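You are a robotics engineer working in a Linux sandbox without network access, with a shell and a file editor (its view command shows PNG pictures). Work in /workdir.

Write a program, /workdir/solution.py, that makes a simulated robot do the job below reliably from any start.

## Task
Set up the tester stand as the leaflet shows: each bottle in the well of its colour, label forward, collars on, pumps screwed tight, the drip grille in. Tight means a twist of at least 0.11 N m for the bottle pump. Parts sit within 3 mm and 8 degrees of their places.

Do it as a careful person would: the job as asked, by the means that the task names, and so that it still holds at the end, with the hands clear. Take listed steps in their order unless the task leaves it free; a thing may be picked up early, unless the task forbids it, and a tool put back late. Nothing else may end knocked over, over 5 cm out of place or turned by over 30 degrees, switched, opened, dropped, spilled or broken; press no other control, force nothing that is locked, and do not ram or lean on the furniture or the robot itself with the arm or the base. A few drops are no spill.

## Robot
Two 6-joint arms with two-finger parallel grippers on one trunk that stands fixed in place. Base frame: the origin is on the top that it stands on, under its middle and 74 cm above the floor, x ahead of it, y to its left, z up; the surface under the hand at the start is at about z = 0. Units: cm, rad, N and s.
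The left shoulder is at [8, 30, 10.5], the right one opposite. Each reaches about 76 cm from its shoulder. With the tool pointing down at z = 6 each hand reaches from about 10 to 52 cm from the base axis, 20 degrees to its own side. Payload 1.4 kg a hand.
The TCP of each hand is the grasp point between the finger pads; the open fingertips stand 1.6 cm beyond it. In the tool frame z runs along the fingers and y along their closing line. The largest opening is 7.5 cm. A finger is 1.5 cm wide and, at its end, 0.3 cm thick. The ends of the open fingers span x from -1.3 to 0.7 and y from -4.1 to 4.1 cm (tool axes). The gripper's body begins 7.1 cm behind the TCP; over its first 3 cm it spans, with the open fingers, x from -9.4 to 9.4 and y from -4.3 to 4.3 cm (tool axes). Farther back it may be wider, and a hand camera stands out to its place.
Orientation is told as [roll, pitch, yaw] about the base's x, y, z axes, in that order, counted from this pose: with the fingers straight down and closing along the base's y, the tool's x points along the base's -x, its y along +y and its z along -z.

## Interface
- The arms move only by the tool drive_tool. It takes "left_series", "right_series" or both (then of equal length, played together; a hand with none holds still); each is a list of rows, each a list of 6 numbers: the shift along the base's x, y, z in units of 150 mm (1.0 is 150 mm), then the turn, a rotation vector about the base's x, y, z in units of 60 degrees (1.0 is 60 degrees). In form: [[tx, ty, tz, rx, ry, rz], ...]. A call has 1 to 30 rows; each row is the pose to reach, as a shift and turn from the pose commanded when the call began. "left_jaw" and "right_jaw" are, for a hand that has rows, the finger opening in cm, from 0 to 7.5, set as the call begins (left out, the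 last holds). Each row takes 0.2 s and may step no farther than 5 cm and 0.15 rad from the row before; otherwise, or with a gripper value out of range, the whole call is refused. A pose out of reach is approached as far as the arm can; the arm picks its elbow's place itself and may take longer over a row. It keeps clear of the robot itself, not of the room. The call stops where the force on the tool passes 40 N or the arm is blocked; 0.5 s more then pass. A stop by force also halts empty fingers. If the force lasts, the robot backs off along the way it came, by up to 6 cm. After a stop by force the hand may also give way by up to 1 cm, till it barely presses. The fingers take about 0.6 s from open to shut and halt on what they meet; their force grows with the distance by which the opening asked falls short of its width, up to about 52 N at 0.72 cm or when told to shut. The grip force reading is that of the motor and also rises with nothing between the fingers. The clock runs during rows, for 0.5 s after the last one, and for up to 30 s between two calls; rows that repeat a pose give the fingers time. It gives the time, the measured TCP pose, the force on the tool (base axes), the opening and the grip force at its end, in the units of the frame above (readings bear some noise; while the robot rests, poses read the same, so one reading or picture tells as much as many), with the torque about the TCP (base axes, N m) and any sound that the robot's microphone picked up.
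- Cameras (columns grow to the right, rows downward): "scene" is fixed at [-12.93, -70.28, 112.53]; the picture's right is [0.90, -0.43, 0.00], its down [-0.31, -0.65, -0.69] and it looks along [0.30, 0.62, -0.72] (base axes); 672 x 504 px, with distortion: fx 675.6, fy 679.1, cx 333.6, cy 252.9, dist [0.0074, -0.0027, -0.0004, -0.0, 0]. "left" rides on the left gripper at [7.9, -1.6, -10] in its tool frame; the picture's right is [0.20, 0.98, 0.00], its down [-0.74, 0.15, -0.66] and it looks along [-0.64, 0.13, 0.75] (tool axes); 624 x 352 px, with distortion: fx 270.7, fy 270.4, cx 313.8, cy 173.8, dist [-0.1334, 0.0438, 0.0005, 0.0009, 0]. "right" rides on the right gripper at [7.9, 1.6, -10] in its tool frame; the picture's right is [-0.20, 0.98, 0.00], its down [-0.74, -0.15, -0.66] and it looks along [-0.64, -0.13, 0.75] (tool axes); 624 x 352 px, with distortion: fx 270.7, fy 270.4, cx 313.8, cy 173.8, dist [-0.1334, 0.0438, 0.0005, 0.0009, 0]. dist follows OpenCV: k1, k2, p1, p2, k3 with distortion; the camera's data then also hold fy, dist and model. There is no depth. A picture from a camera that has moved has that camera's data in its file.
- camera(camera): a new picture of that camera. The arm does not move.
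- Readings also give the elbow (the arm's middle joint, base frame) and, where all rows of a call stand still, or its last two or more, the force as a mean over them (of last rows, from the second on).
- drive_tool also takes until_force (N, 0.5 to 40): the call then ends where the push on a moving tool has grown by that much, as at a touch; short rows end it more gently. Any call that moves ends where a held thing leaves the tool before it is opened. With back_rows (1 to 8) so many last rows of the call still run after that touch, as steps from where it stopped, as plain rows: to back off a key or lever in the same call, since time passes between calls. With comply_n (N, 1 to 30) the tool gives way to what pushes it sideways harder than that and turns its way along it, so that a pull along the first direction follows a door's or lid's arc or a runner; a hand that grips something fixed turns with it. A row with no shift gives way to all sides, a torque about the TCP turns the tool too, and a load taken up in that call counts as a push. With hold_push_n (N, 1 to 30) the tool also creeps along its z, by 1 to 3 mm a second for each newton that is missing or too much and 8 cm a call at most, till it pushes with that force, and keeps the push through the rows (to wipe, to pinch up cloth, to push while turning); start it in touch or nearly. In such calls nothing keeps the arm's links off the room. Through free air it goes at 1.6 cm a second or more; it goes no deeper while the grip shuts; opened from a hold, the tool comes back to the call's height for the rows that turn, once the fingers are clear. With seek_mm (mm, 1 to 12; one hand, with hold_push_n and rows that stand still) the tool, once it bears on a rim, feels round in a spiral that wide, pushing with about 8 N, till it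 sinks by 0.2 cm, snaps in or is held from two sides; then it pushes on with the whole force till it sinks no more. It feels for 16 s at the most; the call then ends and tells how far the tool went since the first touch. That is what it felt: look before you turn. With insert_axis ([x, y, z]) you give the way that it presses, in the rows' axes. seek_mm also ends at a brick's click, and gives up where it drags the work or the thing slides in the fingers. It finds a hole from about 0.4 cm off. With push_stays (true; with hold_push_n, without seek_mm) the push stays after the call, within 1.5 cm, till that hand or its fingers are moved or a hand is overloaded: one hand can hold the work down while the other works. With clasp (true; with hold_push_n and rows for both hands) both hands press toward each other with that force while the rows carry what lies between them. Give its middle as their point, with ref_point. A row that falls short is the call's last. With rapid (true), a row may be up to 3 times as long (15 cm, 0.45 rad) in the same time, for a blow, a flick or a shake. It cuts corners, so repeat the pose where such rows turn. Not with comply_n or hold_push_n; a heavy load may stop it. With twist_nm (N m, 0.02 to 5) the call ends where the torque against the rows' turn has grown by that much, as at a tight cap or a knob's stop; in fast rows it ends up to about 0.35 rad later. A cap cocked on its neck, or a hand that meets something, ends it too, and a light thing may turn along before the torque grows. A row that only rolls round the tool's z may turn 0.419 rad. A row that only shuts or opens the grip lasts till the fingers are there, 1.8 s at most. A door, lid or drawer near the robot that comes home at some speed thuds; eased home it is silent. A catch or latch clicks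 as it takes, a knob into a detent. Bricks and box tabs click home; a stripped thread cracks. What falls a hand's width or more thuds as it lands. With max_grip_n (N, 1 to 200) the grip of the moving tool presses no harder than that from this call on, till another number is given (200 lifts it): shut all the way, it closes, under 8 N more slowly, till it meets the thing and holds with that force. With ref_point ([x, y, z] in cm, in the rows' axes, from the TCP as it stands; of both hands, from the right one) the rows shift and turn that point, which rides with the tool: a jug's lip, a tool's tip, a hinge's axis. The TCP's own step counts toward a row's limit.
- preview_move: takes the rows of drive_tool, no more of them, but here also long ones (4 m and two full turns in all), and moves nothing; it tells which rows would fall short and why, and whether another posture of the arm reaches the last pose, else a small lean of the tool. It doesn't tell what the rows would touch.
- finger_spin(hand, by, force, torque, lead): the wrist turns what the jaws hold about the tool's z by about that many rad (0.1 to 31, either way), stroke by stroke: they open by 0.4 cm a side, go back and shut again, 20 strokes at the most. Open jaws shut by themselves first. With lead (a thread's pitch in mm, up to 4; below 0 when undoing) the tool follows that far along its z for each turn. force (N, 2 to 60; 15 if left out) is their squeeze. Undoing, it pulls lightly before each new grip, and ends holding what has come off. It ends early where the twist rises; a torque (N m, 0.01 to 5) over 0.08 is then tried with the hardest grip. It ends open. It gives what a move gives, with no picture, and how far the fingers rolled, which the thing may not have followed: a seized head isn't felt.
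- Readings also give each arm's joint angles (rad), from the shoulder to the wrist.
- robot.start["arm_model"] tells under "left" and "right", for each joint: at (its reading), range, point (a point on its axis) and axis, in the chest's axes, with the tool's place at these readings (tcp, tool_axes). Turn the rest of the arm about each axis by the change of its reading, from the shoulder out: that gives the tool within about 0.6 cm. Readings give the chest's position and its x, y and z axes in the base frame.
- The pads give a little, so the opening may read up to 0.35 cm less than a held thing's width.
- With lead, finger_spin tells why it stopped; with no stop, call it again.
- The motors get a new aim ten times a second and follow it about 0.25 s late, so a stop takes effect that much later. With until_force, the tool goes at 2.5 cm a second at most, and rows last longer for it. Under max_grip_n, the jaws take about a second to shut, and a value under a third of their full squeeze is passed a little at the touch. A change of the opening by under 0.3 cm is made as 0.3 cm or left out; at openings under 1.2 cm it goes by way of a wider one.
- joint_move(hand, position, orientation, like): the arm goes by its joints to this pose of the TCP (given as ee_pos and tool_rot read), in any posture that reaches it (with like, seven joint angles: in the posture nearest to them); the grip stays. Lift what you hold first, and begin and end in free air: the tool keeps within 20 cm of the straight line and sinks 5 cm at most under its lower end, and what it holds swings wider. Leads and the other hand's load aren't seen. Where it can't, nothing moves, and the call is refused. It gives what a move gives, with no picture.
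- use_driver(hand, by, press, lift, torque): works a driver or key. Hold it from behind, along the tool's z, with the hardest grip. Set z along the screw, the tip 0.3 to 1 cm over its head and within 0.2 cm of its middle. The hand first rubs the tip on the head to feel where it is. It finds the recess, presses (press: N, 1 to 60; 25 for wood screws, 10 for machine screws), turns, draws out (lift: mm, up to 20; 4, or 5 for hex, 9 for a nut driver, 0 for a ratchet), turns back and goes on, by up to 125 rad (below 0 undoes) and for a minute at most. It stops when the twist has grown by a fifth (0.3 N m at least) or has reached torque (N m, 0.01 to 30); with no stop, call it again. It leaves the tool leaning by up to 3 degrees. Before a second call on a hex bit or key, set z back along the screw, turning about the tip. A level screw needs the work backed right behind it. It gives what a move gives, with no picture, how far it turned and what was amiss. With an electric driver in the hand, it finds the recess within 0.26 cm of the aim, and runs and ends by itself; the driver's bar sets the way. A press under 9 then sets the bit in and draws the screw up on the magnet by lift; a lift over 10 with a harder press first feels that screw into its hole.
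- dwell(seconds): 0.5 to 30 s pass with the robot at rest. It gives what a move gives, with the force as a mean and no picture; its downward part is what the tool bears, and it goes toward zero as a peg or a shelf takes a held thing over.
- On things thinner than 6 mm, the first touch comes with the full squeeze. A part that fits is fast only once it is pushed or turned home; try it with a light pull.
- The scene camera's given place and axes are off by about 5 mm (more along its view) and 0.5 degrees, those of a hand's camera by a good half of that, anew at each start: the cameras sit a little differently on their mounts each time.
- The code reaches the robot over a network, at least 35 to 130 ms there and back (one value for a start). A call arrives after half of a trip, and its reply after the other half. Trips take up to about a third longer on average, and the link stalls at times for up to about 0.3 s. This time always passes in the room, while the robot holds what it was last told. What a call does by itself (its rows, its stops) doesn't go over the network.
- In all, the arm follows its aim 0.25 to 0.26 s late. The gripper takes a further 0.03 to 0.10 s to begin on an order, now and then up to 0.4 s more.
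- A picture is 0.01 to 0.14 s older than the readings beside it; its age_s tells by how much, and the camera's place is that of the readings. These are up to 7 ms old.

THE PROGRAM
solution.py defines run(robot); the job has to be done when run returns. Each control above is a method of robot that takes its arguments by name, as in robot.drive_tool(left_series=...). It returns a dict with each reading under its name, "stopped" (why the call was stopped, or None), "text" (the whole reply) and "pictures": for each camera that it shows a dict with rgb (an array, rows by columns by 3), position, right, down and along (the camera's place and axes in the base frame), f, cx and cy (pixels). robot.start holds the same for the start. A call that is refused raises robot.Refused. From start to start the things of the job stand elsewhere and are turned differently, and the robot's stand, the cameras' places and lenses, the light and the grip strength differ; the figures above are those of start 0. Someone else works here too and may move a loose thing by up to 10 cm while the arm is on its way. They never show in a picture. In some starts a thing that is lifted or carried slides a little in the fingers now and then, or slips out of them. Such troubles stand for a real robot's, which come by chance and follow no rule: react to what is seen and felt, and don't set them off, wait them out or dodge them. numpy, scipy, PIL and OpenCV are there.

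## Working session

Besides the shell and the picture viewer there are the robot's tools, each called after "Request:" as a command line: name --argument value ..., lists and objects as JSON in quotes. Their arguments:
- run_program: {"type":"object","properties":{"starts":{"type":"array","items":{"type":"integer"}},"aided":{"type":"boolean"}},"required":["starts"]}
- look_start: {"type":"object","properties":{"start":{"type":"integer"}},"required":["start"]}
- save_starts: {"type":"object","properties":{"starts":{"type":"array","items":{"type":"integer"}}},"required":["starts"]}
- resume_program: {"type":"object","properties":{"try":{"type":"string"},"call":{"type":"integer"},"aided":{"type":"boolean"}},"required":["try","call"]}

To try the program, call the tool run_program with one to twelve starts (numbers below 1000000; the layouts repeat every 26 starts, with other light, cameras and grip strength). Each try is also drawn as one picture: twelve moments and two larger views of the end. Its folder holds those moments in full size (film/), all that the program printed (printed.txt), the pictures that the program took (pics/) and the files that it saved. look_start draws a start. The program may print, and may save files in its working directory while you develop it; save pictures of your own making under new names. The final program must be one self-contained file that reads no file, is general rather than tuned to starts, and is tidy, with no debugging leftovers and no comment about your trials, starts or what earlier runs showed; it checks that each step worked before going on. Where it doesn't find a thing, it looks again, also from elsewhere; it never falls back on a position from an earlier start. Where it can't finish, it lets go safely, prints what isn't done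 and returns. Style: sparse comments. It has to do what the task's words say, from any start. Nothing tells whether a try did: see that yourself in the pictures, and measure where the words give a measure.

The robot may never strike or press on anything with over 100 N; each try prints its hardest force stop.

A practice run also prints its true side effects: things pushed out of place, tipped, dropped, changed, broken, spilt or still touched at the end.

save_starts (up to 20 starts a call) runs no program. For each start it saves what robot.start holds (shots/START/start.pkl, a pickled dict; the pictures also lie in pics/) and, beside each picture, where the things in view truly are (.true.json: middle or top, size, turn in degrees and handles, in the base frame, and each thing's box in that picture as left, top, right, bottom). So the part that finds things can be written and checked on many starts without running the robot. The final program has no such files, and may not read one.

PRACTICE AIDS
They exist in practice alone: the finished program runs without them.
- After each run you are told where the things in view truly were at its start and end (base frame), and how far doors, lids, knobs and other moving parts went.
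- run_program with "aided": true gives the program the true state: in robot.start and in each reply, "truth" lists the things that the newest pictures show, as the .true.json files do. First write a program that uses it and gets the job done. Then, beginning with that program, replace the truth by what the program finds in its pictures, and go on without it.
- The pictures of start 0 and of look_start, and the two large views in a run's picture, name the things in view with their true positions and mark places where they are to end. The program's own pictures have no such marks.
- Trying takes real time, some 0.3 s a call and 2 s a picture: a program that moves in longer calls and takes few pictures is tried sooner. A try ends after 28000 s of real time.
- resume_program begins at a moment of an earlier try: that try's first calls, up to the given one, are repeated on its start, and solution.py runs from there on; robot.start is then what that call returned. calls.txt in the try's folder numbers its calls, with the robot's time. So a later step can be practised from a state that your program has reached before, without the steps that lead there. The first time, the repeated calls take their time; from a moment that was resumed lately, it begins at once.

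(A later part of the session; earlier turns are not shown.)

```bash
cd /workdir/dev; cat p6.py p7.py
```

```text
# ---------------------------------------------------------------- the robot in its room

def posture_pool(hand, count=2500):
    """Postures spread over the space above the table, with the tool between straight down and level."""
    random = np.random.default_rng(1)
    swing, out, z, turn = (random.uniform(*ends, 12 * count) for ends in ((-2.4, 2.4), (12, 62), (14, 36), (-2.1, 2.1)))
    swing *= np.where(np.arange(len(swing)) % 2, 1.0, 0.6)
    lean = np.c_[random.normal(0, 0.35, len(z)), -random.uniform(-0.45, 1.15, len(z)), 0 * z]
    tools = hinge(2, swing, BASES[hand] * (1, 1, 0)) @ pose(np.c_[out, 0 * z, z], rot(lean) @ leaning(turn, 0 * z))
    q, margin = inverse(hand, tools)
    return q[margin > 0.14][:count]


PADS = np.array([0.05, 0, 0.7])


def has_flats(thing, grip):
    """Whether the pads lie on flat sides of the thing, not on a round part."""
    return isinstance(thing, Grille) or (isinstance(thing, Bottle) and point(inv(grip), PADS)[2] < Bottle.SHOULDER)


def squeezed(thing, grip):
    """The thing's pose in the tool's frame once the pads have centred it and squared it up."""
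    closing = grip[1, :3] * (1, 1, 0)
    closing = closing * (np.abs(closing) == np.abs(closing).max()) if has_flats(thing, grip) else closing
    grip = turned(grip, np.cross(grip[:3, :3] @ unit(closing), EY), PADS)
    return shifted(grip, -grip[1, 3] * EY)


def in_grip(thing, tool, grip, slide):
    """How a held thing may lie otherwise than thought: it slides along the pads, swings between them, spins."""
    place = tool @ grip
    arm = place[:3, 3] - point(tool, PADS)
    skew = 0.008 + 0.08 * slide * isinstance(thing, Pump)
    sizes = np.array([slide, 0.05, slide, skew, 0.25 * slide, skew])
    spin = 0 if has_flats(thing, grip) or isinstance(thing, Collar) else 0.03 + 0.2 * slide
    ways = [np.r_[axis, 0, 0, 0] for axis in tool[:3, :3].T] + [np.r_[np.cross(axis, arm), axis] for axis in tool[:3, :3].T]
    ways = np.c_[np.array(ways).T * sizes, np.r_[0, 0, 0, spin * place[:3, 2]]]
    return ways @ ways.T


class Rig:
    """The arms and cameras, and what is known of the things round them."""

    def __init__(self, robot):
        self.robot, self.calibration = robot, Calibration({})
        self.arms = {hand: Arm(robot, hand, self.calibration) for hand in HANDS}
        self.pools = {hand: posture_pool(hand) for hand in HANDS}
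        self.stand, self.fixtures, self.things = None, [], []
        for camera, data in robot.start["pictures"].items():
            mount = Picture(data).given
            self.calibration.given[camera] = inv(self.arms[camera].shown) @ mount if camera in HANDS else mount

    def other(self, arm):
        return self.arms["right" if arm.hand == "left" else "left"]

    def standing(self, *without):
        held = [arm.load for arm in self.arms.values()]
        return [t for t in [self.stand] + self.fixtures + self.things if t and t not in held and t not in without]

    def room(self, arm, *without, alone=False):
        other = self.other(arm)
        balls = [MAST, np.array([(*BASES[other.hand][:2], z, 6.5) for z in (3, 11)])]
        if not alone:
            balls.append(arm_balls(other.hand, other.q, other.balls()[::2] + (0, 0, 0, 1.2)))
        all_bottles_known = sum(isinstance(thing, Bottle) and thing.merit > 1 for thing in self.things) == len(COLOURS)
        return Room(arm.hand, self.standing(*without), balls, 0.0 if all_bottles_known or alone else 10.3)

    def covers(self, *without):
        held = [s for arm in self.arms.values() if arm.load and arm.load not in without for s in arm.load.solids(arm.tool @ arm.grip)]
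        return Covers([s for thing in self.standing(*without) if thing.sure for s in thing.solids()] + held)

    def develop(self, camera, data):
        picture, arm = Picture(data, camera), self.arms.get(camera)
        if arm:
            reading, _ = inverse(camera, picture.given @ inv(self.calibration.given[camera]))
            arm.reading = reading if np.abs(reading - arm.reading).max() < 0.02 else arm.reading
            picture.q, picture.width, picture.pose = arm.reading, arm.width, self.calibration.mount(camera)
            for cloud in finger_clouds(arm.width):
                picture.hide(cloud, 3)
            picture.hidden[296:] = 1
        picture.pose = self.calibration.camera(camera, picture.q)
        picture.hide_balls(MAST, 1)
        for each in self.arms.values():
            picture.hide(corners(block(5, 5, 0, 11, 5, flat(*BASES[each.hand][:2]))), 1)
            balls = arm_balls(each.hand, each.q, gripper_balls(each.hand, each.width)[-24:])
            picture.hide_balls(balls[:8] if each is arm else balls, 2)
            if each is not arm:
                for cloud in finger_clouds(each.width):
                    picture.hide(carry(each.tool, cloud), 4)
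        return picture

    def offset_of(self, bottle, picture, spread):
        """How far off its place a seated bottle's neck seems in the picture, going by its neighbours and the collars too."""
        parts = [(part, self.covers(part)) for part in self.standing()
                 if part.seated and isinstance(part, (Bottle, Collar)) and picture.shows(picture.project(carry(part.pose, part.skin))).any()]
        neck = bottle.pose @ pose(10.5 * EZ)

        def draw(edges):
            for part, covers in parts:
                edges.include(part.draw, inv(neck) @ part.pose, 1.0 if part is bottle else 0.4,
                              lambda eye, points: ~covers.block(point(neck, eye), carry(neck, points)))

        best = None
        for start in shifted(neck, np.outer([0, 1, -1], 1.2 * spread * EZ)):
            fit = Fit(draw, start, [picture], np.repeat([spread, 0.005], 3), (9, 5, 3, 2, 2), neck)
            best = fit if best is None or fit.support > 1.05 * best.support else best
            if best.quality > 0.7:
                break
        return (best.pose - neck)[:3, 3] * (best.quality > 0.35 and best.support > 12)

    def look(self, camera, bottle=None):
        """A new picture; where it shows the stand, or that seated bottle, it tells where the camera and its hand truly are."""
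        picture, arm = self.develop(camera, self.robot.camera(camera=camera)["pictures"][camera]), self.arms.get(camera)
        placed = self.stand and self.calibration.see_stand(picture, self.stand.draw, self.covers(self.stand))
        if placed:
            shift, self.stand.pose = self.calibration.stand() @ inv(self.stand.pose), self.calibration.stand()
            for thing in self.standing(self.stand):
                thing.pose = shift @ thing.pose
        if arm:
            picture.pose = picture.pose if placed else arm.error @ picture.pose
            if bottle:
                picture.pose = shifted(picture.pose, -self.offset_of(bottle, picture, 0.15 if placed else 0.35))
            picture.tool = picture.pose @ inv(self.calibration.mount(camera))
            arm.error = picture.tool @ inv(forward(camera, arm.q))
        return picture

    def see_load(self, arm, picture):
        """Finds how the held thing lies in the hand, where it may have slid or swung; tells whether it was seen there."""
        thing, tool, covers = arm.load, picture.tool, self.covers(arm.load)
        thing.pose = tool @ arm.grip

        def fit(grip, slide, reaches):
            return Fit(thing.draw, tool @ grip, [picture], in_grip(thing, tool, grip, slide), np.minimum(reaches, thing.FINEST), covers=covers)

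        best, starts = fit(arm.seized, 0.07, (4, 3, 2, 2)), [arm.seized]
        if best.quality < 0.85 * arm.sharp:
            swing, down = min(0.45, 3 / norm(thing.skin).max()), -tool[2, :3] * (1, 0, 1)
            starts = [shifted(turned(arm.seized, swing * share * EY, PADS), slide * down)
                      for share, slide in grid([-1, -0.5, 0, 0.5, 1], [0, 0.7, 1.5][:2 + isinstance(thing, Bottle)])]
            if isinstance(thing, Grille):
                starts = [squeezed(thing, inv(tool) @ align_grille(picture, tool @ start)) for start in starts[::2]]
        other = max((fit(start, 0.35, (12, 7, 4, 3, 2)) for start in starts), key=lambda fit: fit.support)
        moved = other.support > 1.1 * best.support + 2 and other.quality > 0.4
        if moved:
            best, grip = other, inv(tool) @ other.pose
            arm.seized = grip if isinstance(thing, Pump) else squeezed(thing, grip)
        seen = best.quality > 0.3 and best.support > 8
        if seen:
            arm.grip, arm.sharp = inv(tool) @ best.pose, best.quality if moved else max(best.quality, 0.9 * arm.sharp)
        thing.pose = tool @ arm.grip
        return seen

    def go(self, arm, goal, jaw=None, upright=None):
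        """Takes the arm to a posture, clear of everything, with the other arm out of the way."""
        self.park(self.other(arm))
        self.steer(arm, goal, jaw, upright)

    def steer(self, arm, goal, jaw=None, upright=None):
        balls = arm.balls() if jaw is None or abs(jaw - arm.width) < 1 else np.r_[finger_balls(jaw)[::2], arm.balls()]
        way = route(self.room(arm), arm.q, goal, balls, self.pools[arm.hand], upright)
        if way is None:
            raise Trouble(f"the {arm.hand} arm finds no free way")
        arm.error, arm.parked = np.eye(4), False
        arm.glide(way, jaw=jaw)

    def resting(self, arm, swing):
        outward = hinge(2, swing * np.sign(BASES[arm.hand][1]), BASES[arm.hand] * (1, 1, 0))
        return arm.solve(outward @ pose((25, 0, 21), leaning([0], [0.3])[0]))[0]

    def park(self, arm):
        if not arm.parked:
            postures = np.array([self.resting(arm, swing) for swing in (0.8, 1.2, 0.4, 1.6)])
            self.steer(arm, postures[self.room(arm).clearance(postures, arm.balls()).round(1).argmax()])
            arm.parked = True


# ---------------------------------------------------------------- keeping track of the things

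JITTER = np.diag(np.square([0.25, 0.25, 0.18, 0.012, 0.012, 0.02]))
LEGIBLE = 0.35


class Lookout(Rig):
    """Finds the things, and finds them again when they have moved. A thing is sure once it was seen well from near."""

    def __init__(self, robot):
        super().__init__(robot)
        self.random, self.blanks = np.random.default_rng(0), {}
        self.tags = np.zeros((4, 4))
        self.cells, self.scanned, self.bare = np.zeros((0, 3)), np.zeros(0), 0.0

    def of_kind(self, kind, colour=None):
        return [thing for thing in self.things if isinstance(thing, kind) and colour in (None, thing.colour)]

    def missing(self):
        wanted = [(Bottle, colour, 1) for colour in COLOURS] + [(Collar, None, 4), (Pump, None, 4), (Grille, None, 1)]
        return [(kind, colour) for kind, colour, count in wanted if sum(t.sure for t in self.of_kind(kind, colour)) < count]

    def on_table(self, points):
        """Whether points lie on the table round the stand, where an arm can get at them."""
        x, y, _ = carry(inv(self.stand.pose), points).T
        out = np.min([norm(points[:, :2] - base[:2]) for base in BASES.values()], 0)
        return (np.abs(x + 4) < 60) & (np.abs(y + 4) < 34) & (out > 7) & (out < 80) & (norm(points[:, :2]) > 6)

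    def is_bare(self, points):
        """Whether the table itself has been seen all round under points."""
        bare = cv2.erode(cv2.morphologyEx(self.bare, cv2.MORPH_CLOSE, np.ones((5, 5))), np.ones((5, 5)))
        return sample(bare, (points[..., :2] - AREA[0])[..., ::-1]) > 0.7

    def floors(self, picture, uv, z):
        """The points seen at a pixel that are z above the table or above the stand's top."""
        spots = [picture.on_level(uv, z + level)[0] for level in (0, Stand.TOP)]
        low, high = [(np.abs(point(inv(self.stand.pose), p)[:2]) < (Stand.LENGTH, Stand.DEPTH)).all() for p in spots]
        return spots[1:] if low else spots if high else spots[:1]

    def in_view(self, picture, thing):
        marks = carry(thing.pose, thing.skin)
        return np.mean(picture.shows(picture.project(marks)) & ~self.covers(thing).block(picture.pose[:3, 3], marks))

    def unexplained(self, picture, kind):
        mask = picture.hidden.copy()
        clouds = [corners(s) for t in self.standing() if t.sure and isinstance(t, (kind, Leaflet)) for s in t.solids()]
        clouds += [corners(s) for arm in self.arms.values() if arm.load for s in arm.load.solids(arm.tool @ arm.grip)]
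        if kind in (Bottle, Collar):
            clouds.append(carry(self.stand.pose, grid([-15, 15], [-0.9, 0.2], [Stand.TOP])))
            if point(inv(self.stand.pose), picture.pose[:3, 3])[1] < -Stand.DEPTH:
                clouds.append(carry(self.stand.pose, grid([-16, 16], [-Stand.DEPTH], [0, Stand.TOP])))
        for cloud in clouds:
            picture.hide(cloud, 2, mask)
        return mask < 0.5

    def candidates(self, picture, kind, colour):
        """Things of one kind, fitted to what is still unexplained in the picture."""
        covers = self.covers()
        for starts, spread in GUESSES[kind](picture, self.unexplained(picture, kind), colour, self.floors):
            thing = kind(starts[0], colour)
            if self.on_table(thing.centre[None])[0] and self.in_view(picture, thing) > 0.15:
                fit = fit_thing(thing, picture, starts, spread, 1.8 if kind is Bottle else 0.9, covers)
                thing.pose, thing.spread = fit.pose, fit.covariance
                thing.merit = fit.quality ** 2 * fit.share * thing.odds(fit.pose) * min(picture.scale(thing.centre), 14)
                if fit.quality > (0.2 if kind is Grille else 0.38) and fit.support > 6:
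                    yield thing, fit

    def judge(self, thing, fit, picture):
        """Reads a bottle's label, and tells whether the picture leaves no doubt about the thing."""
        scale = picture.scale(thing.centre)
        if isinstance(thing, Bottle) and scale > 6.5 and fit.quality > 0.5:
            thing.label += label_evidence(picture, thing, self.covers(thing))
            if thing.label < 0:
                thing.pose, thing.label = thing.pose @ flat(0, 0, PI), -thing.label
        if isinstance(thing, Grille):
            return fit.quality > 0.55 and fit.share > 0.4 and scale > 7 and count_slots(picture, thing.pose, self.covers(thing)) == 0
        eased = 0.04 * min(len(thing.views), 3)
        return (fit.quality > 0.58 - eased and fit.share > 0.6 - 1.5 * eased and scale > 9 - 12 * eased
                and (thing.label > LEGIBLE or len(thing.views) > 2 or not isinstance(thing, Bottle)))

    def discover(self, picture, kind, colour):
        found = sorted(self.candidates(picture, kind, colour), key=lambda item: -item[0].merit)
        stale = [old for old in self.of_kind(kind, colour) if not old.sure]
        apart = {Grille: 15.0, Bottle: 5.0}.get(kind, 2.8)
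        for thing, fit in found:
            rivals = [old for old in self.of_kind(kind, colour) if norm(old.centre - thing.centre) < apart]
            if any(old not in stale for old in rivals):
                continue
            stale = [old for old in stale if old not in rivals]
            for old in rivals:
                if isinstance(thing, Bottle) and old.pose[:3, 0] @ thing.pose[:3, 0] < 0:
                    thing.pose = thing.pose @ flat(0, 0, PI)
                thing.views, thing.failures = old.views, old.failures
                thing.label = old.label * (abs(old.pose[:3, 0] @ thing.pose[:3, 0]) > 0.85)
            thing.sure = self.judge(thing, fit, picture) and (kind, colour) in self.missing()
            if thing.sure or all(thing.merit > 0.8 * old.merit for old in rivals):
                self.things = [old for old in self.things if old not in rivals] + [thing]
        for old in stale:
            if picture.camera != "scene" and picture.scale(old.centre) > 6 and self.in_view(picture, old) > 0.7:
                old.merit *= 0.3
        keep = (kind, colour) in self.missing()
        self.things = [t for t in self.things if t.sure or t not in self.of_kind(kind, colour) or (keep and t.merit > 0.15)]

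    def refit(self, thing, picture, slack=1.0):
        """Fits a known thing anew; None where the picture shows too little of it."""
        if self.in_view(picture, thing) < 0.2:
            return None
        spread, start = thing.spread + slack ** 2 * JITTER, thing.pose
        if isinstance(thing, Grille):
            start = align_grille(picture, start, 0.6)
        fit = fit_thing(thing, picture, [start], spread, 0.5 + 0.3 * slack, self.covers(thing), start)
        return fit if fit.share > 0.2 and fit.expected > 10 else None

    def check(self, thing, picture):
        """Follows a sure thing in a new picture; tells whether it was seen where it should be."""
        scale = picture.scale(thing.centre)
        if picture.camera == "scene":
            fit = self.refit(thing, picture, 2.0)
        else:
            fit = self.refit(thing, picture) if scale > 7 else None
        if fit is None:
            return False
        if fit.quality > 0.42 and fit.strain < 5:
            if scale > 8 and picture.camera != "scene" and fit.share > 0.3:
                thing.pose, thing.spread = fit.pose, fit.covariance
                self.judge(thing, fit, picture)
            return True
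        if fit.share > 0.5 and (scale > 9 or fit.quality < (0.03 if isinstance(thing, Grille) else 0.2)):
            self.doubt(thing)
        return False

    def doubt(self, thing):
        """The thing may have moved: it is looked for anew, beginning round its last place."""
        thing.sure, thing.seated, thing.merit, thing.label, thing.views = False, False, 1.5, 0.0, []
        self.scanned *= np.where(norm(self.cells - thing.centre) < 16, 0.0, 0.8)

    def notice(self, picture):
        """Brings all that is known up to date with a picture; gives the things that it confirms."""
        confirmed = [t for t in self.standing(self.stand, *self.fixtures) if t.sure and not t.seated and self.check(t, picture)]
        for kind, colour in self.missing():
            self.discover(picture, kind, colour)
        eye = picture.pose[:3, 3]
        seen = picture.shows(picture.project(self.cells)) & ~self.covers().block(eye, self.cells)
        sharpness = np.minimum(picture.scale(self.cells) * np.sqrt(np.abs(unit(eye - self.cells)[:, 2])) / 7, 1)
        self.scanned = np.maximum(self.scanned, seen * sharpness * (0.6 if picture.camera == "scene" else 1))
        xs, ys, uv = from_above(picture, 1.0, 0.0)
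        hidden = self.covers().block(eye, grid(xs, ys, [0])).reshape(uv.shape[:2]) | ~picture.shows(uv)
        self.bare = np.maximum(self.bare, sample(picture.mask("table"), uv) * ~hidden, dtype=np.float32)
        for fixture in self.fixtures:
            if isinstance(fixture, (Rack, Leaflet)) and picture.camera != "scene" and picture.scale(fixture.centre) > 5:
                fit = fit_thing(fixture, picture, [fixture.pose], fixture.spread + JITTER * 0.2, 2.0, self.covers(fixture))
                if fit.quality > 0.45 and fit.support > 15:
                    fixture.pose, fixture.spread = flat(*fit.pose[:2, 3], yaw_of(fit.pose)), fit.covariance + JITTER * 0.5
        return confirmed

    def best_view(self, arms, points, gain, avoid=()):
        """The arm and posture whose picture gains most; gain(scales, directions) rates each point from each posture."""
        options = []
        for arm in arms:
            pool, blank = self.pools[arm.hand], self.blanks[arm.hand]
            pool = pool[self.random.random(len(pool)) < min(1.0, 150 / len(points) + 0.2)]
            cameras = forward(arm.hand, pool) @ self.calibration.mount(arm.hand)
            local = carry(inv(cameras), points)
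            scales = blank.focal[0] / norm(local) * blank.shows(blank.lens(local))
            directions = unit(cameras[:, None, :3, 3] - points)
            effort = 1 + travel(arm.q, pool) / 45 + 0.25 * (not self.other(arm).parked)
            for q in avoid:
                effort *= 1 + 3 * np.exp(-0.5 * (norm(pool - q) / 0.7) ** 2)
            gains = gain(scales, directions) / effort[:, None]
            best = np.argsort(-gains.sum(1))[:90]
            best = best[self.room(arm).clearance(pool[best], arm.balls(7.5)) > 2.3][:25]
            options += [(gains[k], cameras[k, :3, 3], arm, pool[k]) for k in best]
        covers = Covers([s for t in self.standing() if t.sure and not isinstance(t, Collar) for s in t.solids()])
        worth = [gains[~covers.block(eye, points)].sum() for gains, eye, _, _ in options]
        if not options or max(worth) <= 0:
            raise Trouble("no free place to look from")
        return options[int(np.argmax(worth))][2:]

    def look_from(self, arm, q):
        self.go(arm, q, 7.5)
        picture = self.look(arm.hand)
        return picture, self.notice(picture)

    def look_for(self, kinds):
        """One more picture, from where it helps most with unsure things of these kinds and with unseen table."""
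        lacking = [(kind, colour) for kind, colour in self.missing() if kind in kinds]
        unsure = [t for t in self.things if not t.sure and (type(t), t.colour) in lacking]
        unsure = sorted(unsure, key=lambda t: -t.merit * 0.6 ** len(t.views))[:14]
        marks = [carry(t.pose, t.skin[np.linspace(0, len(t.skin) - 1, 6).astype(int)] * 1.15) + 0.4 * EZ for t in unsure]
        if self.scanned.mean() > 0.85:
            self.scanned *= 0.4

        def gain(scales, directions):
            gains = np.zeros(scales.shape)
            for k, thing in enumerate(unsure):
                own = slice(6 * k, 6 * k + 6)
                way = directions[:, own].mean(1)
                appeal = min(thing.merit, 2.0) * 0.6 ** len(thing.views) * (0.3 + (scales[:, own] > 0).mean(1) ** 3)
                for earlier in thing.views:
                    appeal = appeal * np.minimum(0.15 + angle_between(way, earlier), 1)
                if isinstance(thing, Bottle):
                    appeal = appeal * (0.3 + np.minimum(1.4 * np.abs(way @ thing.pose[:3, 1]), 0.7))
                gains[:, own] = appeal[:, None] * np.clip((scales[:, own] - 5) / 6, 0, 1) ** 2
            rest = slice(6 * len(unsure), None)
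            sharpness = np.minimum(scales[:, rest] * np.sqrt(np.abs(directions[:, rest, 2])) / 7, 1)
            gains[:, rest] = 0.06 * np.maximum(sharpness - self.scanned, 0) * (1.2 - self.scanned)
            return gains

        arm, q = self.best_view(self.arms.values(), np.concatenate(marks + [self.cells]), gain)
        self.go(arm, q, 7.5)
        picture = self.look(arm.hand)
        for thing in unsure:
            if picture.scale(thing.centre) > 6 and picture.shows(picture.project(thing.centre)):
                thing.views.append(unit(picture.pose[:3, 3] - thing.centre))
        self.notice(picture)

    def search(self, *kinds, pictures=30):
        """Looks round until all things of these kinds are sure."""
        for _ in range(pictures):
            if not any(kind in kinds for kind, _ in self.missing()):
                return True
            self.look_for(kinds)
        return False

    def find_stand(self):
        fits = []
        for swings in ((0.8, 0.8), (1.6, 1.6), (0.0, 0.0), (1.6, 0.0), (0.0, 1.6)):
            for arm, swing in zip(self.arms.values(), swings):
                arm.glide([self.resting(arm, 0.0), self.resting(arm, swing)], jaw=7.5)
                arm.parked = swing == 0.8
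            picture = self.look("scene")
            guesses = guess_stands(picture)
            fits.append(fit_thing(Stand(guesses[0]), picture, guesses, (2, 2, 0.8, 0.009, 0.009, 0.06), 1.5))
            if fits[-1].quality > 0.42 and fits[-1].share > 0.8:
                break
        fit = max(fits, key=lambda fit: fit.quality * fit.share)
        if fit.quality * fit.share < 0.2:
            raise Trouble("the stand is not in sight")
        self.stand = Stand(flat(*fit.pose[:2, 3], yaw_of(fit.pose)))
        self.stand.sure, self.calibration.origin = True, self.stand.pose

    def read_tags(self, picture):
        """Notes the colours of the tags in front of the wells; the wells get theirs once three are plain."""
        uv = picture.project(carry(self.stand.pose, Stand.TAGS[:, None] + grid([-1.5, -0.5, 0.5, 1.5], [0], [0])))
        self.tags += [(sample(picture.mask(colour), uv) * picture.shows(uv)).mean(1) for colour in COLOURS]
        order = max(itertools.permutations(range(4)), key=lambda order: self.tags[order, range(4)].sum())
        if (self.tags[order, range(4)] > 0.6 * self.tags.sum(0) + 0.2).sum() >= 3:
            self.stand.colours = [COLOURS[k] for k in order]

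    def get_bearings(self):
        """Finds the stand and what is round it, and learns where the cameras and hands truly are."""
        fingers = {hand: [self.develop(hand, self.robot.start["pictures"][hand])] for hand in HANDS}
        self.find_stand()
        for hand in HANDS:
            fingers[hand].append(self.develop(hand, self.robot.camera(camera=hand)["pictures"][hand]))
            self.calibration.see_fingers(hand, fingers[hand])
            blank = self.blanks[hand] = fingers[hand][1]
            blank.hidden, blank.pose = np.zeros_like(blank.hidden), self.calibration.mount(hand)
            blank.hidden[:8], blank.hidden[290:], blank.hidden[:, :10], blank.hidden[:, -10:] = 1, 1, 1, 1
            for cloud in finger_clouds(7.5):
                blank.hide(cloud, 8)
        cells = grid(*(np.arange(*ends, 3.5) for ends in AREA.T), [1.2])
        scene, at = self.look("scene"), self.stand.pose
        leaflet, rack = Leaflet(at), Rack(at @ Rack.BESIDE_STAND)
        starts = [at @ flat(x, y, 0.03) for x in np.arange(-14, 23, 4) for y in (27, 30, 33)]
        fit = fit_thing(leaflet, scene, starts, (3, 2, 0.1, 0.003, 0.003, 0.08), 3)
        leaflet.pose, leaflet.spread = fit.pose, np.diag(np.square((1.5, 1.5, 0.1, 0.003, 0.003, 0.03)))
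        rack.spread = np.diag(np.square((0.4, 0.4, 0.1, 0.003, 0.003, 0.01)))
        self.fixtures = [leaflet, rack, Wall(at @ flat(0, max((inv(at) @ fit.pose)[1, 3], 30) + 11))]
        for fixture in self.fixtures:
            fixture.sure = True
        inside = np.min([distance_to(s, cells) for t in self.fixtures for s in t.solids()], 0) < 0.5
        cells[distance_to(self.stand.solids()[0], cells) < 0, 2] += Stand.TOP
        self.cells = cells[self.on_table(cells) & ~inside]
        self.scanned = np.zeros(len(self.cells))
        self.notice(scene)
        for arm in sorted(self.arms.values(), key=lambda arm: norm(BASES[arm.hand] - at[:3, 3])):
            self.calibrate(arm)
        if "tag" in self.stand.colours:
            raise Trouble("the colours of the wells can't be read")

    def calibrate(self, arm):
        marks = np.r_[Stand.TAGS, Stand.TAGS, grid([-16, 16], [-6, 6], [Stand.TOP])] + 0.3 * EZ
        visited = []
        while len(visited) < 8 and (sum(s[0] == arm.hand for s in self.calibration.sightings) < 4 or "tag" in self.stand.colours):
            _, q = self.best_view([arm], carry(self.stand.pose, marks), lambda scales, directions: np.minimum(scales, 11)
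                                  * np.minimum(directions[..., 2], 0.7), visited)
            visited.append(q)
            self.read_tags(self.look_from(arm, q)[0])
            if len(visited) == 2:
                self.notice(self.look("scene"))
```

```bash
cd /workdir/dev; cat p8.py p9.py pa.py pb.py
```

```text
# ---------------------------------------------------------------- planning moves

# grip is the tool's pose in the thing's frame, target the thing's pose in the stand's frame
Move = namedtuple("Move", "cost thing arm grip opening width target final")
LIFT, HOP = 3.5, 3.0


def stations(thing, tools, rise):
    """The tool at the thing, backed off it, and lifting it."""
    return np.array([tools, tools @ pose((0, 0, -thing.BACK)), shifted(tools, np.asarray(rise)[..., None] * EZ)])


def reach(arm, thing, tools, rise):
    """The postures at the stations, and what it costs to be so near the joints' ends."""
    q, margin = arm.solve(stations(thing, tools, rise))
    margin = np.where(np.abs(q - q[0]).max((0, -1)) < 1.0, margin.min(0), -1)
    return q, np.where(margin > 0.05, 0.12 / np.maximum(margin, 0.01) + 0.3 * np.maximum(np.abs(q[0, ..., 4]) - 0.9, 0), np.inf)


def tightness(room, q, opening, leeway):
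    """What it costs to have so little room at the stations."""
    balls, gap = gripper_balls(room.hand, opening), np.full(q.shape[1], FAR)
    for postures in (q[0], q[1], (q[0] + q[1]) / 2, q[2], (q[0] + q[2]) / 2):
        free = gap > 0.1
        gap[free] = np.minimum(gap[free], room.clearance(postures[free], balls, 0.75) + leeway[free])
    return np.where(gap > 0.1, 0.8 / np.clip(gap, 0.1, 1.5) - 0.53, np.inf)


def chain_costs(costs, stops, taking, lying, holding):
    """The least costs, from given ones on, of having a thing lie at each place and of having it in each hold."""
    for _ in range(3):
        holding = np.minimum(holding, (lying[:, None] + costs).min(0) + taking)
        lying = np.minimum(lying, (holding + costs).min(1) + stops)
    return lying, holding


class Planner(Lookout):
    """Chooses arms and grips, and spots on the table where a thing is put down to be taken anew."""

    def holder(self, thing):
        return next((arm for arm in self.arms.values() if arm.load is thing), None)

    def loose(self, *without):
        return [thing for thing in self.standing(self.stand, *self.fixtures, *without) if not thing.seated]

    def gaps(self, thing, places, others):
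        """How far the thing would be from the others at each place."""
        points = carry(places, thing.skin)
        return Room(None, others, []).gaps(np.concatenate([points, 0 * points[..., :1]], -1))

    def spots(self, thing, count):
        """Free places on the bare table, and what each costs for being near other things."""
        cells = self.cells[self.random.integers(len(self.cells), size=6 * count)]
        cells = cells + self.random.uniform(-1.7, 1.7, cells.shape)
        places = hinge(2, self.random.uniform(-PI, PI, len(cells)), cells * (1, 1, 0)) @ thing.resting()
        points = carry(places, thing.skin[::1 + len(thing.skin) // 16])
        out = np.array([norm(points[..., :2] - base[:2]) for base in (*BASES.values(), MAST[0])])
        places = places[self.is_bare(points).all(1) & (out.min((0, 2)) > 10) & (out[:2].mean(2).min(0) < 56)][:3 * count]
        gaps = self.gaps(thing, places, self.standing(thing))
        keep = np.flatnonzero(gaps > 1.2)[:count]
        return places[keep], 0.8 * (FAR - gaps[keep])

    def first_move(self, thing, seats, spots, spot_costs, aside):
        """The first move of the cheapest chain to a seat; room for the hand is checked only where a good chain needs it."""
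        holder, arms, grips = self.holder(thing), list(self.arms.values()), thing.grips()
        if holder:
            grips = Grips(*map(np.concatenate, zip(with_openings(inv(holder.grip)[None], holder.width, np.zeros(1)), grips)))
        places, count = np.r_[[thing.pose], seats, spots], len(grips.cost)
        sizes = 1, len(seats), len(spots)
        rises = np.repeat([self.way_out(thing), thing.hover, LIFT], sizes)[:, None]
        tools = shifted(places, np.outer(np.repeat([0, 0.3, 0], sizes), EZ))[:, None] @ grips.tool
        q, costs = zip(*(reach(arm, thing, tools, rises) for arm in arms))
        q, costs = np.concatenate(q, 2), np.concatenate(costs, 1)
        rooms = [self.room(arm, thing, alone=True) for arm in arms]
        taking = np.tile(HOP + grips.cost + self.random.uniform(0, min(thing.failures, 3), count), 2)
        stops = np.r_[np.inf, np.full(len(seats), np.inf), spot_costs]
        start, held = np.repeat([np.inf if holder else 0, np.inf, np.inf], sizes), np.full(2 * count, np.inf)
        if holder:
            held[arms.index(holder) * count + np.arange(2)] = grips.cost[:2]
        ends = np.repeat([np.inf, 0, 20 if aside else np.inf], sizes)
        known = np.isinf(costs)
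        for _ in range(60):
            before, into = chain_costs(costs, stops, taking, start, held)
            after, onward = chain_costs(costs, stops, taking, ends, np.full(2 * count, np.inf))
            after[1:1 + len(seats)] = np.inf if aside else 0
            first = held if holder else costs[0] + taking
            totals = first + costs + after[:, None]
            i, j = np.unravel_index(totals.argmin(), totals.shape)
            if np.isinf(totals[i, j]):
                return None
            through = costs + np.minimum(before[:, None] + onward, into + after[:, None])
            through[0, j] = through[i, j] = 0
            through[known] = np.inf
            if through.min() > totals[i, j] + 1e-6 or (known[[0, i], j].all() and i <= len(seats)):
                break
            rows, holds = np.unravel_index(np.argsort(through, axis=None)[:min(150, np.isfinite(through).sum())], costs.shape)
            known[rows, holds] = True
            for side, opening in set(zip(holds // count, grips.opening[holds % count])):
                own = (holds // count == side) & (grips.opening[holds % count] == opening)
                for level, part in ((self.level(thing), own & (rows == 0)), (0.0, own & (rows > 0))):
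                    rooms[side].ground = level
                    costs[rows[part], holds[part]] += tightness(rooms[side], q[:, rows[part], holds[part]], opening,
                                                                0.35 * np.isfinite(held[holds[part]]))
        else:
            return None
        return Move(totals[i, j], thing, arms[j // count], *(column[j % count] for column in (grips.tool, grips.opening, grips.width)),
                    inv(self.stand.pose) @ places[i], i <= len(seats))

    def level(self, thing):
        """The table's height as the pictures of a thing on it give it."""
        return min(carry(thing.pose, thing.skin)[:, 2].min(), 0.0)

    def way_out(self, thing):
        """How far the thing has to be lifted to come free."""
        return thing.hover if isinstance(thing, Pump) and thing.tilt < 0.5 and thing.pose[2, 3] > 6 else LIFT

    def plan(self, thing, seats, aside=False):
        """A move that brings the thing to one of the seats or nearer to it; aside, only to a spot where it can wait."""
        others = self.loose(thing)
        if not aside:
            seats = seats[self.gaps(thing, seats, others) > 0.25]
        if not len(seats):
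            return None
        move = None if aside else self.first_move(thing, seats, seats[:0], [], aside)
        for _ in range(2):
            if move is None or (move.final and move.cost > 2 * HOP + 3):
                move = self.first_move(thing, seats, *self.spots(thing, 110000 // len(thing.grips().cost)), aside) or move
        if move and not self.holder(thing):
            covered = self.gaps(thing, shifted(thing.pose, np.outer([1.0, 2.0, 3.0], EZ)), others).min() < -0.1
            move = move._replace(cost=move.cost + 6 * covered + 2 * thing.failures)
        return move


# ---------------------------------------------------------------- taking things and putting them in place

# where an opening is tried for, in units of its play: along the camera's view, and across it
BESIDE = ((0, 0), (0, 0), (1, 0), (-1, 0), (0, 1), (0, -1), (2, 0), (-2, 0))


def levelled(place, axes):
    """The place, turned about the vertical so that it matches those axes best."""
    match = axes[:2, :2] @ place[:2, :2].T
    return turned(place, math.atan2(match[1, 0] - match[0, 1], np.trace(match)) * EZ, place[:3, 3])


class Hands(Planner):
    def back_off(self, arm, distance):
        """Draws the hand back along its fingers, or as nearly so as the arm can."""
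        inward = unit((BASES[arm.hand] - arm.tool[:3, 3]) * (1, 1, 0))
        ways = unit(-arm.tool[:3, 2] + np.array([0 * EZ, 0.5 * EZ, 0.4 * inward, -0.4 * inward, 2 * EZ]))
        tools = shifted(arm.tool, distance * np.r_[ways, 0.6 * ways])
        margins = arm.solve(inv(arm.error) @ tools)[1]
        arm.line(tools[np.minimum(margins, 0.01).argmax()])

    def pick(self, move):
        arm, thing = move.arm, move.thing
        self.go(arm, arm.solve(stations(thing, thing.pose @ move.grip, 0)[1])[0], move.opening)
        for back in (1.8, 0):
            planned = thing.pose
            if thing not in self.notice(self.look(arm.hand)):
                raise Trouble(f"the {thing} is not seen where it was")
            room = self.room(arm, thing)
            room.ground = self.level(thing) - 0.2
            q, cost = reach(arm, thing, inv(arm.error) @ thing.pose[None] @ move.grip, LIFT)
            if thing.pose[:3, 0] @ planned[:3, 0] < 0.9 and not isinstance(thing, Collar):
                raise Trouble(f"the {thing} lies otherwise than it seemed")
            if arm.solve(thing.pose @ move.grip)[1] < 0.01 or room.clearance(q[0], gripper_balls(arm.hand, move.opening), 1)[0] < -0.05:
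                raise Trouble(f"the {thing} can't be taken as planned")
            arm.line(thing.pose @ move.grip @ pose((0, 0, -back)), 6)
        arm.settle(thing.pose @ move.grip, 0.25, weights=(1, 1, 1.5))
        grip = inv(arm.tool) @ thing.pose
        arm.jaws(0, thing.SQUEEZE)
        if abs(arm.width - move.width) > 0.45:
            width = arm.width
            arm.let_go(move.opening)
            self.back_off(arm, thing.BACK)
            self.doubt(thing)
            raise Trouble(f"the fingers closed to {width:.1f} cm on the {thing}")
        arm.load, arm.grip, arm.sharp = thing, squeezed(thing, grip), 0.8
        arm.seized = arm.grip
        arm.line(shifted(arm.tool, self.way_out(thing) * EZ))
        self.see_load(arm, self.look(arm.hand))

    def height(self, arm, seat):
        return (arm.tool @ arm.grip - seat)[2, 3]

    def hover(self, arm, target, bottle, height, within):
        """Holds the load that high over its target, as the hand's camera sees both; gives the target in the base frame."""
        thing = arm.load
        lowest = thing.skin[thing.skin[:, 2] < thing.skin[:, 2].min() + 0.01] if height > 4 or not bottle else circle(1.2, 0, 4)
        for k in range(4):
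            if not self.see_load(arm, self.look(arm.hand, bottle)):
                raise Trouble(f"the {thing} is not seen in the hand")
            seat = levelled(self.stand.pose @ target, thing.pose) if bottle else self.stand.pose @ target
            tool, marks = shifted(seat, height * EZ) @ inv(arm.grip), carry(arm.grip, np.r_[lowest, [4 * EZ]])
            if arm.miss(tool, marks) < within * (1 + 0.25 * k):
                break
            arm.settle(tool, 0.7 * within, marks)
        return seat

    def sink(self, arm, seat, height):
        """Lowers the load step by step; tells whether it got there without being held up."""
        start = self.height(arm, seat)
        for level in np.linspace(start, height, 2 + int((start - height) / 1.5))[1:]:
            arm.line(shifted(seat, level * EZ) @ inv(arm.grip), 3, free=False)
            if self.height(arm, seat) > max(level, -0.05) + 0.42:
                return False
        return True

    def insert(self, arm, target, bottle):
        """Takes the load through each opening on the way to its seat; where it is held up, lifts it and tries beside."""
        thing, seat = arm.load, self.stand.pose @ target
        for gate in thing.GATES:
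            along = unit(-arm.tool[:3, 0] * (1, 1, 0) + arm.tool[:3, 2] * (1, 1, 0)) @ self.stand.pose[:3, :3]
            for ahead, across in BESIDE:
                arm.line(shifted(seat, (gate.entry + 0.5) * EZ) @ inv(arm.grip), 4)
                offset = gate.play * (ahead * along + across * np.cross(EZ, along))
                seat = self.hover(arm, shifted(target, offset), bottle, gate.entry + 0.4, 0.5 * gate.play)
                if self.sink(arm, seat, gate.inside):
                    break
            else:
                arm.line(shifted(seat, thing.hover * EZ) @ inv(arm.grip), 4)
                raise Trouble(f"the {thing} doesn't go in")
        if gate.inside > thing.RELEASE + 0.2:
            self.sink(arm, seat, thing.RELEASE)
        return seat

    def put(self, move, bottle):
        """Brings the load to the move's target, a seat or a spot on the table, and lets it go there."""
        arm, thing, grip = move.arm, move.thing, move.arm.grip
        above = shifted(self.stand.pose @ move.target, (thing.hover if move.final else LIFT) * EZ)
        upright = (grip[:3, 2], max(thing.tilt, 0.2) + 0.3) if isinstance(thing, Bottle) else None
        self.go(arm, arm.solve(above @ inv(grip))[0], upright=upright)
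        picture = self.look(arm.hand, bottle)
        self.see_load(arm, picture)
        slid = step_between(grip, arm.grip)
        if norm(slid[:3]) > 0.8 or norm(slid[3:]) > 0.15:
            raise Trouble(f"the {thing} has slid in the fingers")
        if move.final:
            place = self.insert(arm, move.target, bottle)
        else:
            self.notice(picture)
            place = self.stand.pose @ move.target
            if self.gaps(thing, place[None], self.standing())[0] < 0.5:
                raise Trouble(f"the spot for the {thing} is taken")
            self.sink(arm, place, -0.8)
        thing.pose, thing.spread = place, np.diag(np.square(thing.SPREAD)) / 8
        arm.let_go(move.opening)
        self.back_off(arm, thing.BACK)
        return self.look(arm.hand, bottle)


# ---------------------------------------------------------------- screwing the pumps down

YAW_STEP, LEANS, WIDE = 5 * DEG, np.arange(0, 46, 5) * DEG, 7.3
# the grip in N, the rad a row, and the twist in N m that ends the stroke
Stroke = namedtuple("Stroke", "squeeze pace twist")
RUNNING, TIGHTENING, UNDOING = Stroke(15, 0.11, 0.15), Stroke(45, 0.03, 0.25), Stroke(30, 0.11, 0.6)


def over_head(pump, yaws, leans, lift=0.0):
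    """Tool poses that have the pump's head between the pads, from above."""
    yaws, leans = np.broadcast_arrays(np.atleast_1d(yaws), leans)
    return shifted(pinching(leaning(yaws, leans), 0 * yaws, 2.35 + lift), point(pump.pose, 3 * EZ) - 3 * EZ)


def outward(arm, thing):
    return math.atan2(*(thing.centre - BASES[arm.hand])[1::-1])


def heading(arm, thing):
    """The tool's yaw, counted on from the way that the arm points."""
    return outward(arm, thing) + wrap(math.atan2(-arm.tool[0, 1], arm.tool[1, 1]) - outward(arm, thing))


class Fitter(Hands):
    def see_pump(self, arm, pump, bottle):
        """Looks at a pump on its bottle: where its spout points, and how it sits."""
        picture, covers = self.look(arm.hand, bottle), self.covers(pump)
        start = levelled(bottle.pose @ pose((Pump.REST - 0.3) * EZ), pump.pose)
        fits = [Fit(pump.draw, start @ flat(0, 0, yaw), [picture], (0.3, 0.3, 0.4, 0.02, 0.02, 0.3), (10, 6, 3, 2), covers=covers)
                for yaw in np.arange(12) * PI / 6]
        fit = max(fits, key=lambda fit: fit.support * (1.05 if fit is fits[0] else 1))
        if fit.quality < 0.35:
            raise Trouble("the pump is not seen on its bottle")
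        pump.pose = fit.pose

    def room_round(self, arm, pump, bottle, q):
        return self.room(arm, pump, bottle, alone=True).clearance(q, gripper_balls(arm.hand, WIDE))

    def stroke_for(self, arm, pump, bottle, turn):
        """The most of that turn that the arm can give the pump in one go, its fingers clear of the spout: turn, first yaw, lean."""
        middle = outward(arm, pump)
        leans, yaws = grid(LEANS, middle - np.sign(turn) * np.arange(-28, 29) * YAW_STEP).T
        tools = over_head(pump, yaws, leans)
        q, margin = arm.solve(np.array([tools, shifted(tools, 0.6 * EZ)]))
        free = margin.min(0) > 0.04
        free[free] = self.room_round(arm, pump, bottle, q[0, free]) > 0.25
        free = free.reshape(len(LEANS), -1)
        runs = np.zeros(free.shape)
        for k in range(1, runs.shape[1]):
            runs[:, k] = (runs[:, k - 1] + YAW_STEP) * free[:, k] * free[:, k - 1]
        gaps = pump.spout_gaps(inv(pump.pose) @ tools, 2.7)
        lengths = np.minimum(runs.ravel(), min(abs(turn), 3.3)) * (gaps > 0.25)
        k = np.argmax((lengths > 0) + lengths - 0.5 * leans + 0.3 * np.minimum(gaps, 0.6)
                      - 0.02 * np.abs(yaws - middle + 0.5 * np.sign(turn) * lengths))
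        return np.sign(turn) * lengths[k], yaws[k], leans[k]

    def straddle(self, arm, pump, bottle, yaw, lean):
        """Brings the open fingers round the pump's head, at that yaw and lean."""
        if norm(point(arm.tool, PADS) - point(pump.pose, 3 * EZ)) < 1.5:
            now = np.array([heading(arm, pump), angle_between(arm.tool[:3, 2], -EZ)])
            shares = np.linspace(0, 1, 3 + int(norm((yaw, lean) - now) / 0.13))[1:]
            tools = over_head(pump, *(now + np.outer(shares, (yaw, lean) - now)).T, 0.3 * (shares < 1))
            path, margin = arm.solve(inv(arm.error) @ tools)
            if margin.min() > 0 and self.room_round(arm, pump, bottle, path).min() > 0:
                return arm.follow(path)
            self.back_off(arm, 3)
        q, margin = arm.solve(over_head(pump, yaw, lean + np.arange(5) * 0.12, 2.6))
        self.go(arm, q[np.minimum(margin, self.room_round(arm, pump, bottle, q) / 4).clip(max=0.06).argmax()], WIDE)
        self.see_pump(arm, pump, bottle)
        arm.line(over_head(pump, yaw, lean)[0], 4)

    def turn_pump(self, arm, pump, bottle, turn, stroke):
        """Gives the pump one stroke of at most that turn; tells whether the twist ended it."""
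        turn, yaw, lean = self.stroke_for(arm, pump, bottle, turn)
        if not turn:
            raise Trouble(f"the {arm.hand} hand can't turn the pump")
        self.straddle(arm, pump, bottle, yaw, lean)
        self.see_pump(arm, pump, bottle)
        if pump.spout_gaps(inv(pump.pose) @ over_head(pump, yaw, lean), 2.7)[0] < 0.05:
            return False
        arm.settle(over_head(pump, yaw, lean)[0], 0.15)
        arm.jaws(0, stroke.squeeze)
        before, axis, stopped = yaw_of(pump.pose), point(pump.pose, 3 * EZ), "the fingers miss the pump's head"
        if abs(arm.width - 2.7) < 0.3:
            tools = [shifted(turned(arm.tool, angle * EZ, axis), max(angle / (1 if turn < 0 else 20), -0.3) * EZ)
                     for angle in np.linspace(0, turn, 2 + int(abs(turn) / stroke.pace))[1:]]
            stopped = arm.send(arm.lead(arm.solve(inv(arm.error) @ np.array(tools))[0])[0], twist_nm=stroke.twist)
        rolled = heading(arm, pump) - yaw
        arm.let_go(WIDE)
        pump.pose = pump.pose @ flat(0, 0, rolled)
        self.see_pump(arm, pump, bottle)
        pump.wound = max(pump.wound - 0.6 * rolled - wrap(yaw_of(pump.pose) - before - 0.6 * rolled), 0)
        if stopped and "torque" not in stopped:
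            raise Trouble(stopped)
        return bool(stopped)

    def screw(self, pump, bottle):
        """Turns the pump back till its spout will end up forward, runs it down its thread and tightens it."""
        arm = max(self.arms.values(), key=lambda arm: np.dot(self.stroke_for(arm, pump, bottle, -PI), (-1, 0, -1))
                  - 0.4 * arm.parked + self.random.uniform(0, pump.failures))
        for _ in range(4):
            behind = (yaw_of(self.stand.pose) - PI / 2 + Pump.THREAD - yaw_of(pump.pose) + 4 * DEG) % (2 * PI) - 4 * DEG
            if pump.wound > 0.3 or behind < 4 * DEG or (_ and behind > 345 * DEG):
                break
            self.turn_pump(arm, pump, bottle, behind, UNDOING)
        stroke = RUNNING
        for _ in range(16):
            if pump.wound > Pump.THREAD + 2 * PI:
                break
            stopped = self.turn_pump(arm, pump, bottle, -PI if stroke is RUNNING else -0.5, stroke)
            if stopped and stroke is TIGHTENING:
                pump.tight = pump.wound > 0.7 * Pump.THREAD
                break
            stroke = TIGHTENING if stopped else RUNNING
        self.back_off(arm, 3)
        if not pump.tight:
            raise Trouble("the pump doesn't run down its thread")


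# ---------------------------------------------------------------- the job

ORDER = Grille, Bottle, Collar, Pump


class Job(Fitter):
    def seated(self, kind):
        return [thing for thing in self.of_kind(kind) if thing.seated]

    def on_bottle(self, bottle, kind):
        return next((thing for thing in self.seated(kind) if norm((thing.pose - bottle.pose)[:2, 3]) < 3), None)

    def seats(self, thing):
        """The thing's places in the finished stand that are still empty."""
        if isinstance(thing, Grille):
            places = hinge(2, np.array([0, PI]), Stand.TROUGH)
        elif isinstance(thing, Bottle):
            places = pose(Stand.WELLS[[self.stand.colours.index(thing.colour)]])
        else:
            taken = [point(inv(self.stand.pose), other.centre) for other in self.seated(type(thing))]
            places = np.concatenate([hinge(2, np.arange(24) * PI / 12, well + (Pump.REST if isinstance(thing, Pump) else Bottle.SHOULDER) * EZ)
                                     for well in Stand.WELLS if all(abs(other[0] - well[0]) > 3 for other in taken)])
        return self.stand.pose @ places

    def due(self):
        """The kind of thing that the leaflet wants next."""
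        return next((kind for kind in ORDER if len(self.seated(kind)) < (1 if kind is Grille else 4)), None)

    def move_for(self, thing):
        unread = isinstance(thing, Bottle) and thing.label < LEGIBLE
        return self.plan(thing, self.seats(thing), aside=unread or not isinstance(thing, self.due()))

    def choose(self):
        """The cheapest move for a thing that is due, else for a thing that is in its way."""
        things = [thing for thing in self.loose() if isinstance(thing, self.due()) and thing.sure]
        tried = list(things)
        while things:
            moves = [move for move in map(self.move_for, things) if move]
            if moves:
                return min(moves, key=lambda move: move.cost)
            needed = [(thing, np.r_[[thing.pose], self.seats(thing)[::6] if isinstance(thing, self.due()) else [thing.pose]]) for thing in things]
            for near in (0.4, 3.0):
                things = [other for other in self.loose(*tried) if other.sure
                          and any(self.gaps(thing, places, [other]).min() < near for thing, places in needed)]
                if things:
                    break
            tried += things
        return None

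    def confirm(self, thing, picture):
        """Tells whether the picture shows the thing in its seat; if not, follows it to where it is."""
        seat, thing.seated = thing.pose, True
        starts = [nudged(seat, np.r_[0, 0, z, tilt, 0]) for z, tilt in [(0, (0, 0))] + [(thing.GATES[-1].entry, tilt[:2]) for tilt in circle(0.15, 0, 4)]]
        if isinstance(thing, Grille):
            starts = [align_grille(picture, seat)]
        fits = [fit_thing(thing, picture, [start], (0.4, 0.4, 0.5, 0.1, 0.1, 0.1), 0.6, self.covers(thing), start) for start in starts]
        fit = max(fits, key=lambda fit: fit.support * (1.15 if fit is fits[0] else 1))
        off = carry(fit.pose, thing.skin[thing.skin[:, 2] >= 0]) - carry(levelled(seat, fit.pose) if isinstance(thing, (Collar, Pump)) else seat, thing.skin[thing.skin[:, 2] >= 0])
        self.last = fit, off
        if fit.quality < 0.3:
            self.doubt(thing)
        elif np.abs(off[:, 2]).max() > 0.45 or norm(off[:, :2].mean(0)) > 0.5:
            thing.pose, thing.seated = fit.pose, False
        return thing.seated

    def deliver(self, thing):
        move = self.move_for(thing) or self.plan(thing, self.seats(thing), aside=True)
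        if not move:
            raise Trouble(f"there is no place for the {thing} as it is held")
        place = self.stand.pose @ move.target
        bottle = None
        if move.final and isinstance(thing, (Collar, Pump)):
            bottle = min(self.seated(Bottle), key=lambda bottle: norm((bottle.pose - place)[:2, 3]))
        picture = self.put(move, bottle)
        if not move.final:
            if thing not in self.notice(picture) or (isinstance(thing, Bottle) and thing.label < LEGIBLE):
                self.doubt(thing)
            return
        offset = (thing.pose - self.stand.pose @ move.target)[:3, 3]
        thing.pose = shifted(thing.pose, -offset)
        if not self.confirm(thing, picture):
            raise Trouble(f"the {thing} is not in its seat")

    def step(self):
        """Takes the next thing, or puts down the one that is held."""
        self.subject = next((arm.load for arm in self.arms.values() if arm.load), None)
        if self.subject:
            return self.deliver(self.subject)
        self.search(*ORDER, pictures=12)
        move = self.choose()
        if not move:
            raise Trouble(f"no {self.due().__name__.lower()} can be taken")
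        self.subject = move.thing
        self.pick(move)

    def recover(self):
        if self.subject:
            self.subject.failures += 1
        for arm in self.arms.values():
            if arm.load and arm.width < 1.2:
                thing, arm.load = arm.load, None
                self.doubt(thing)
```

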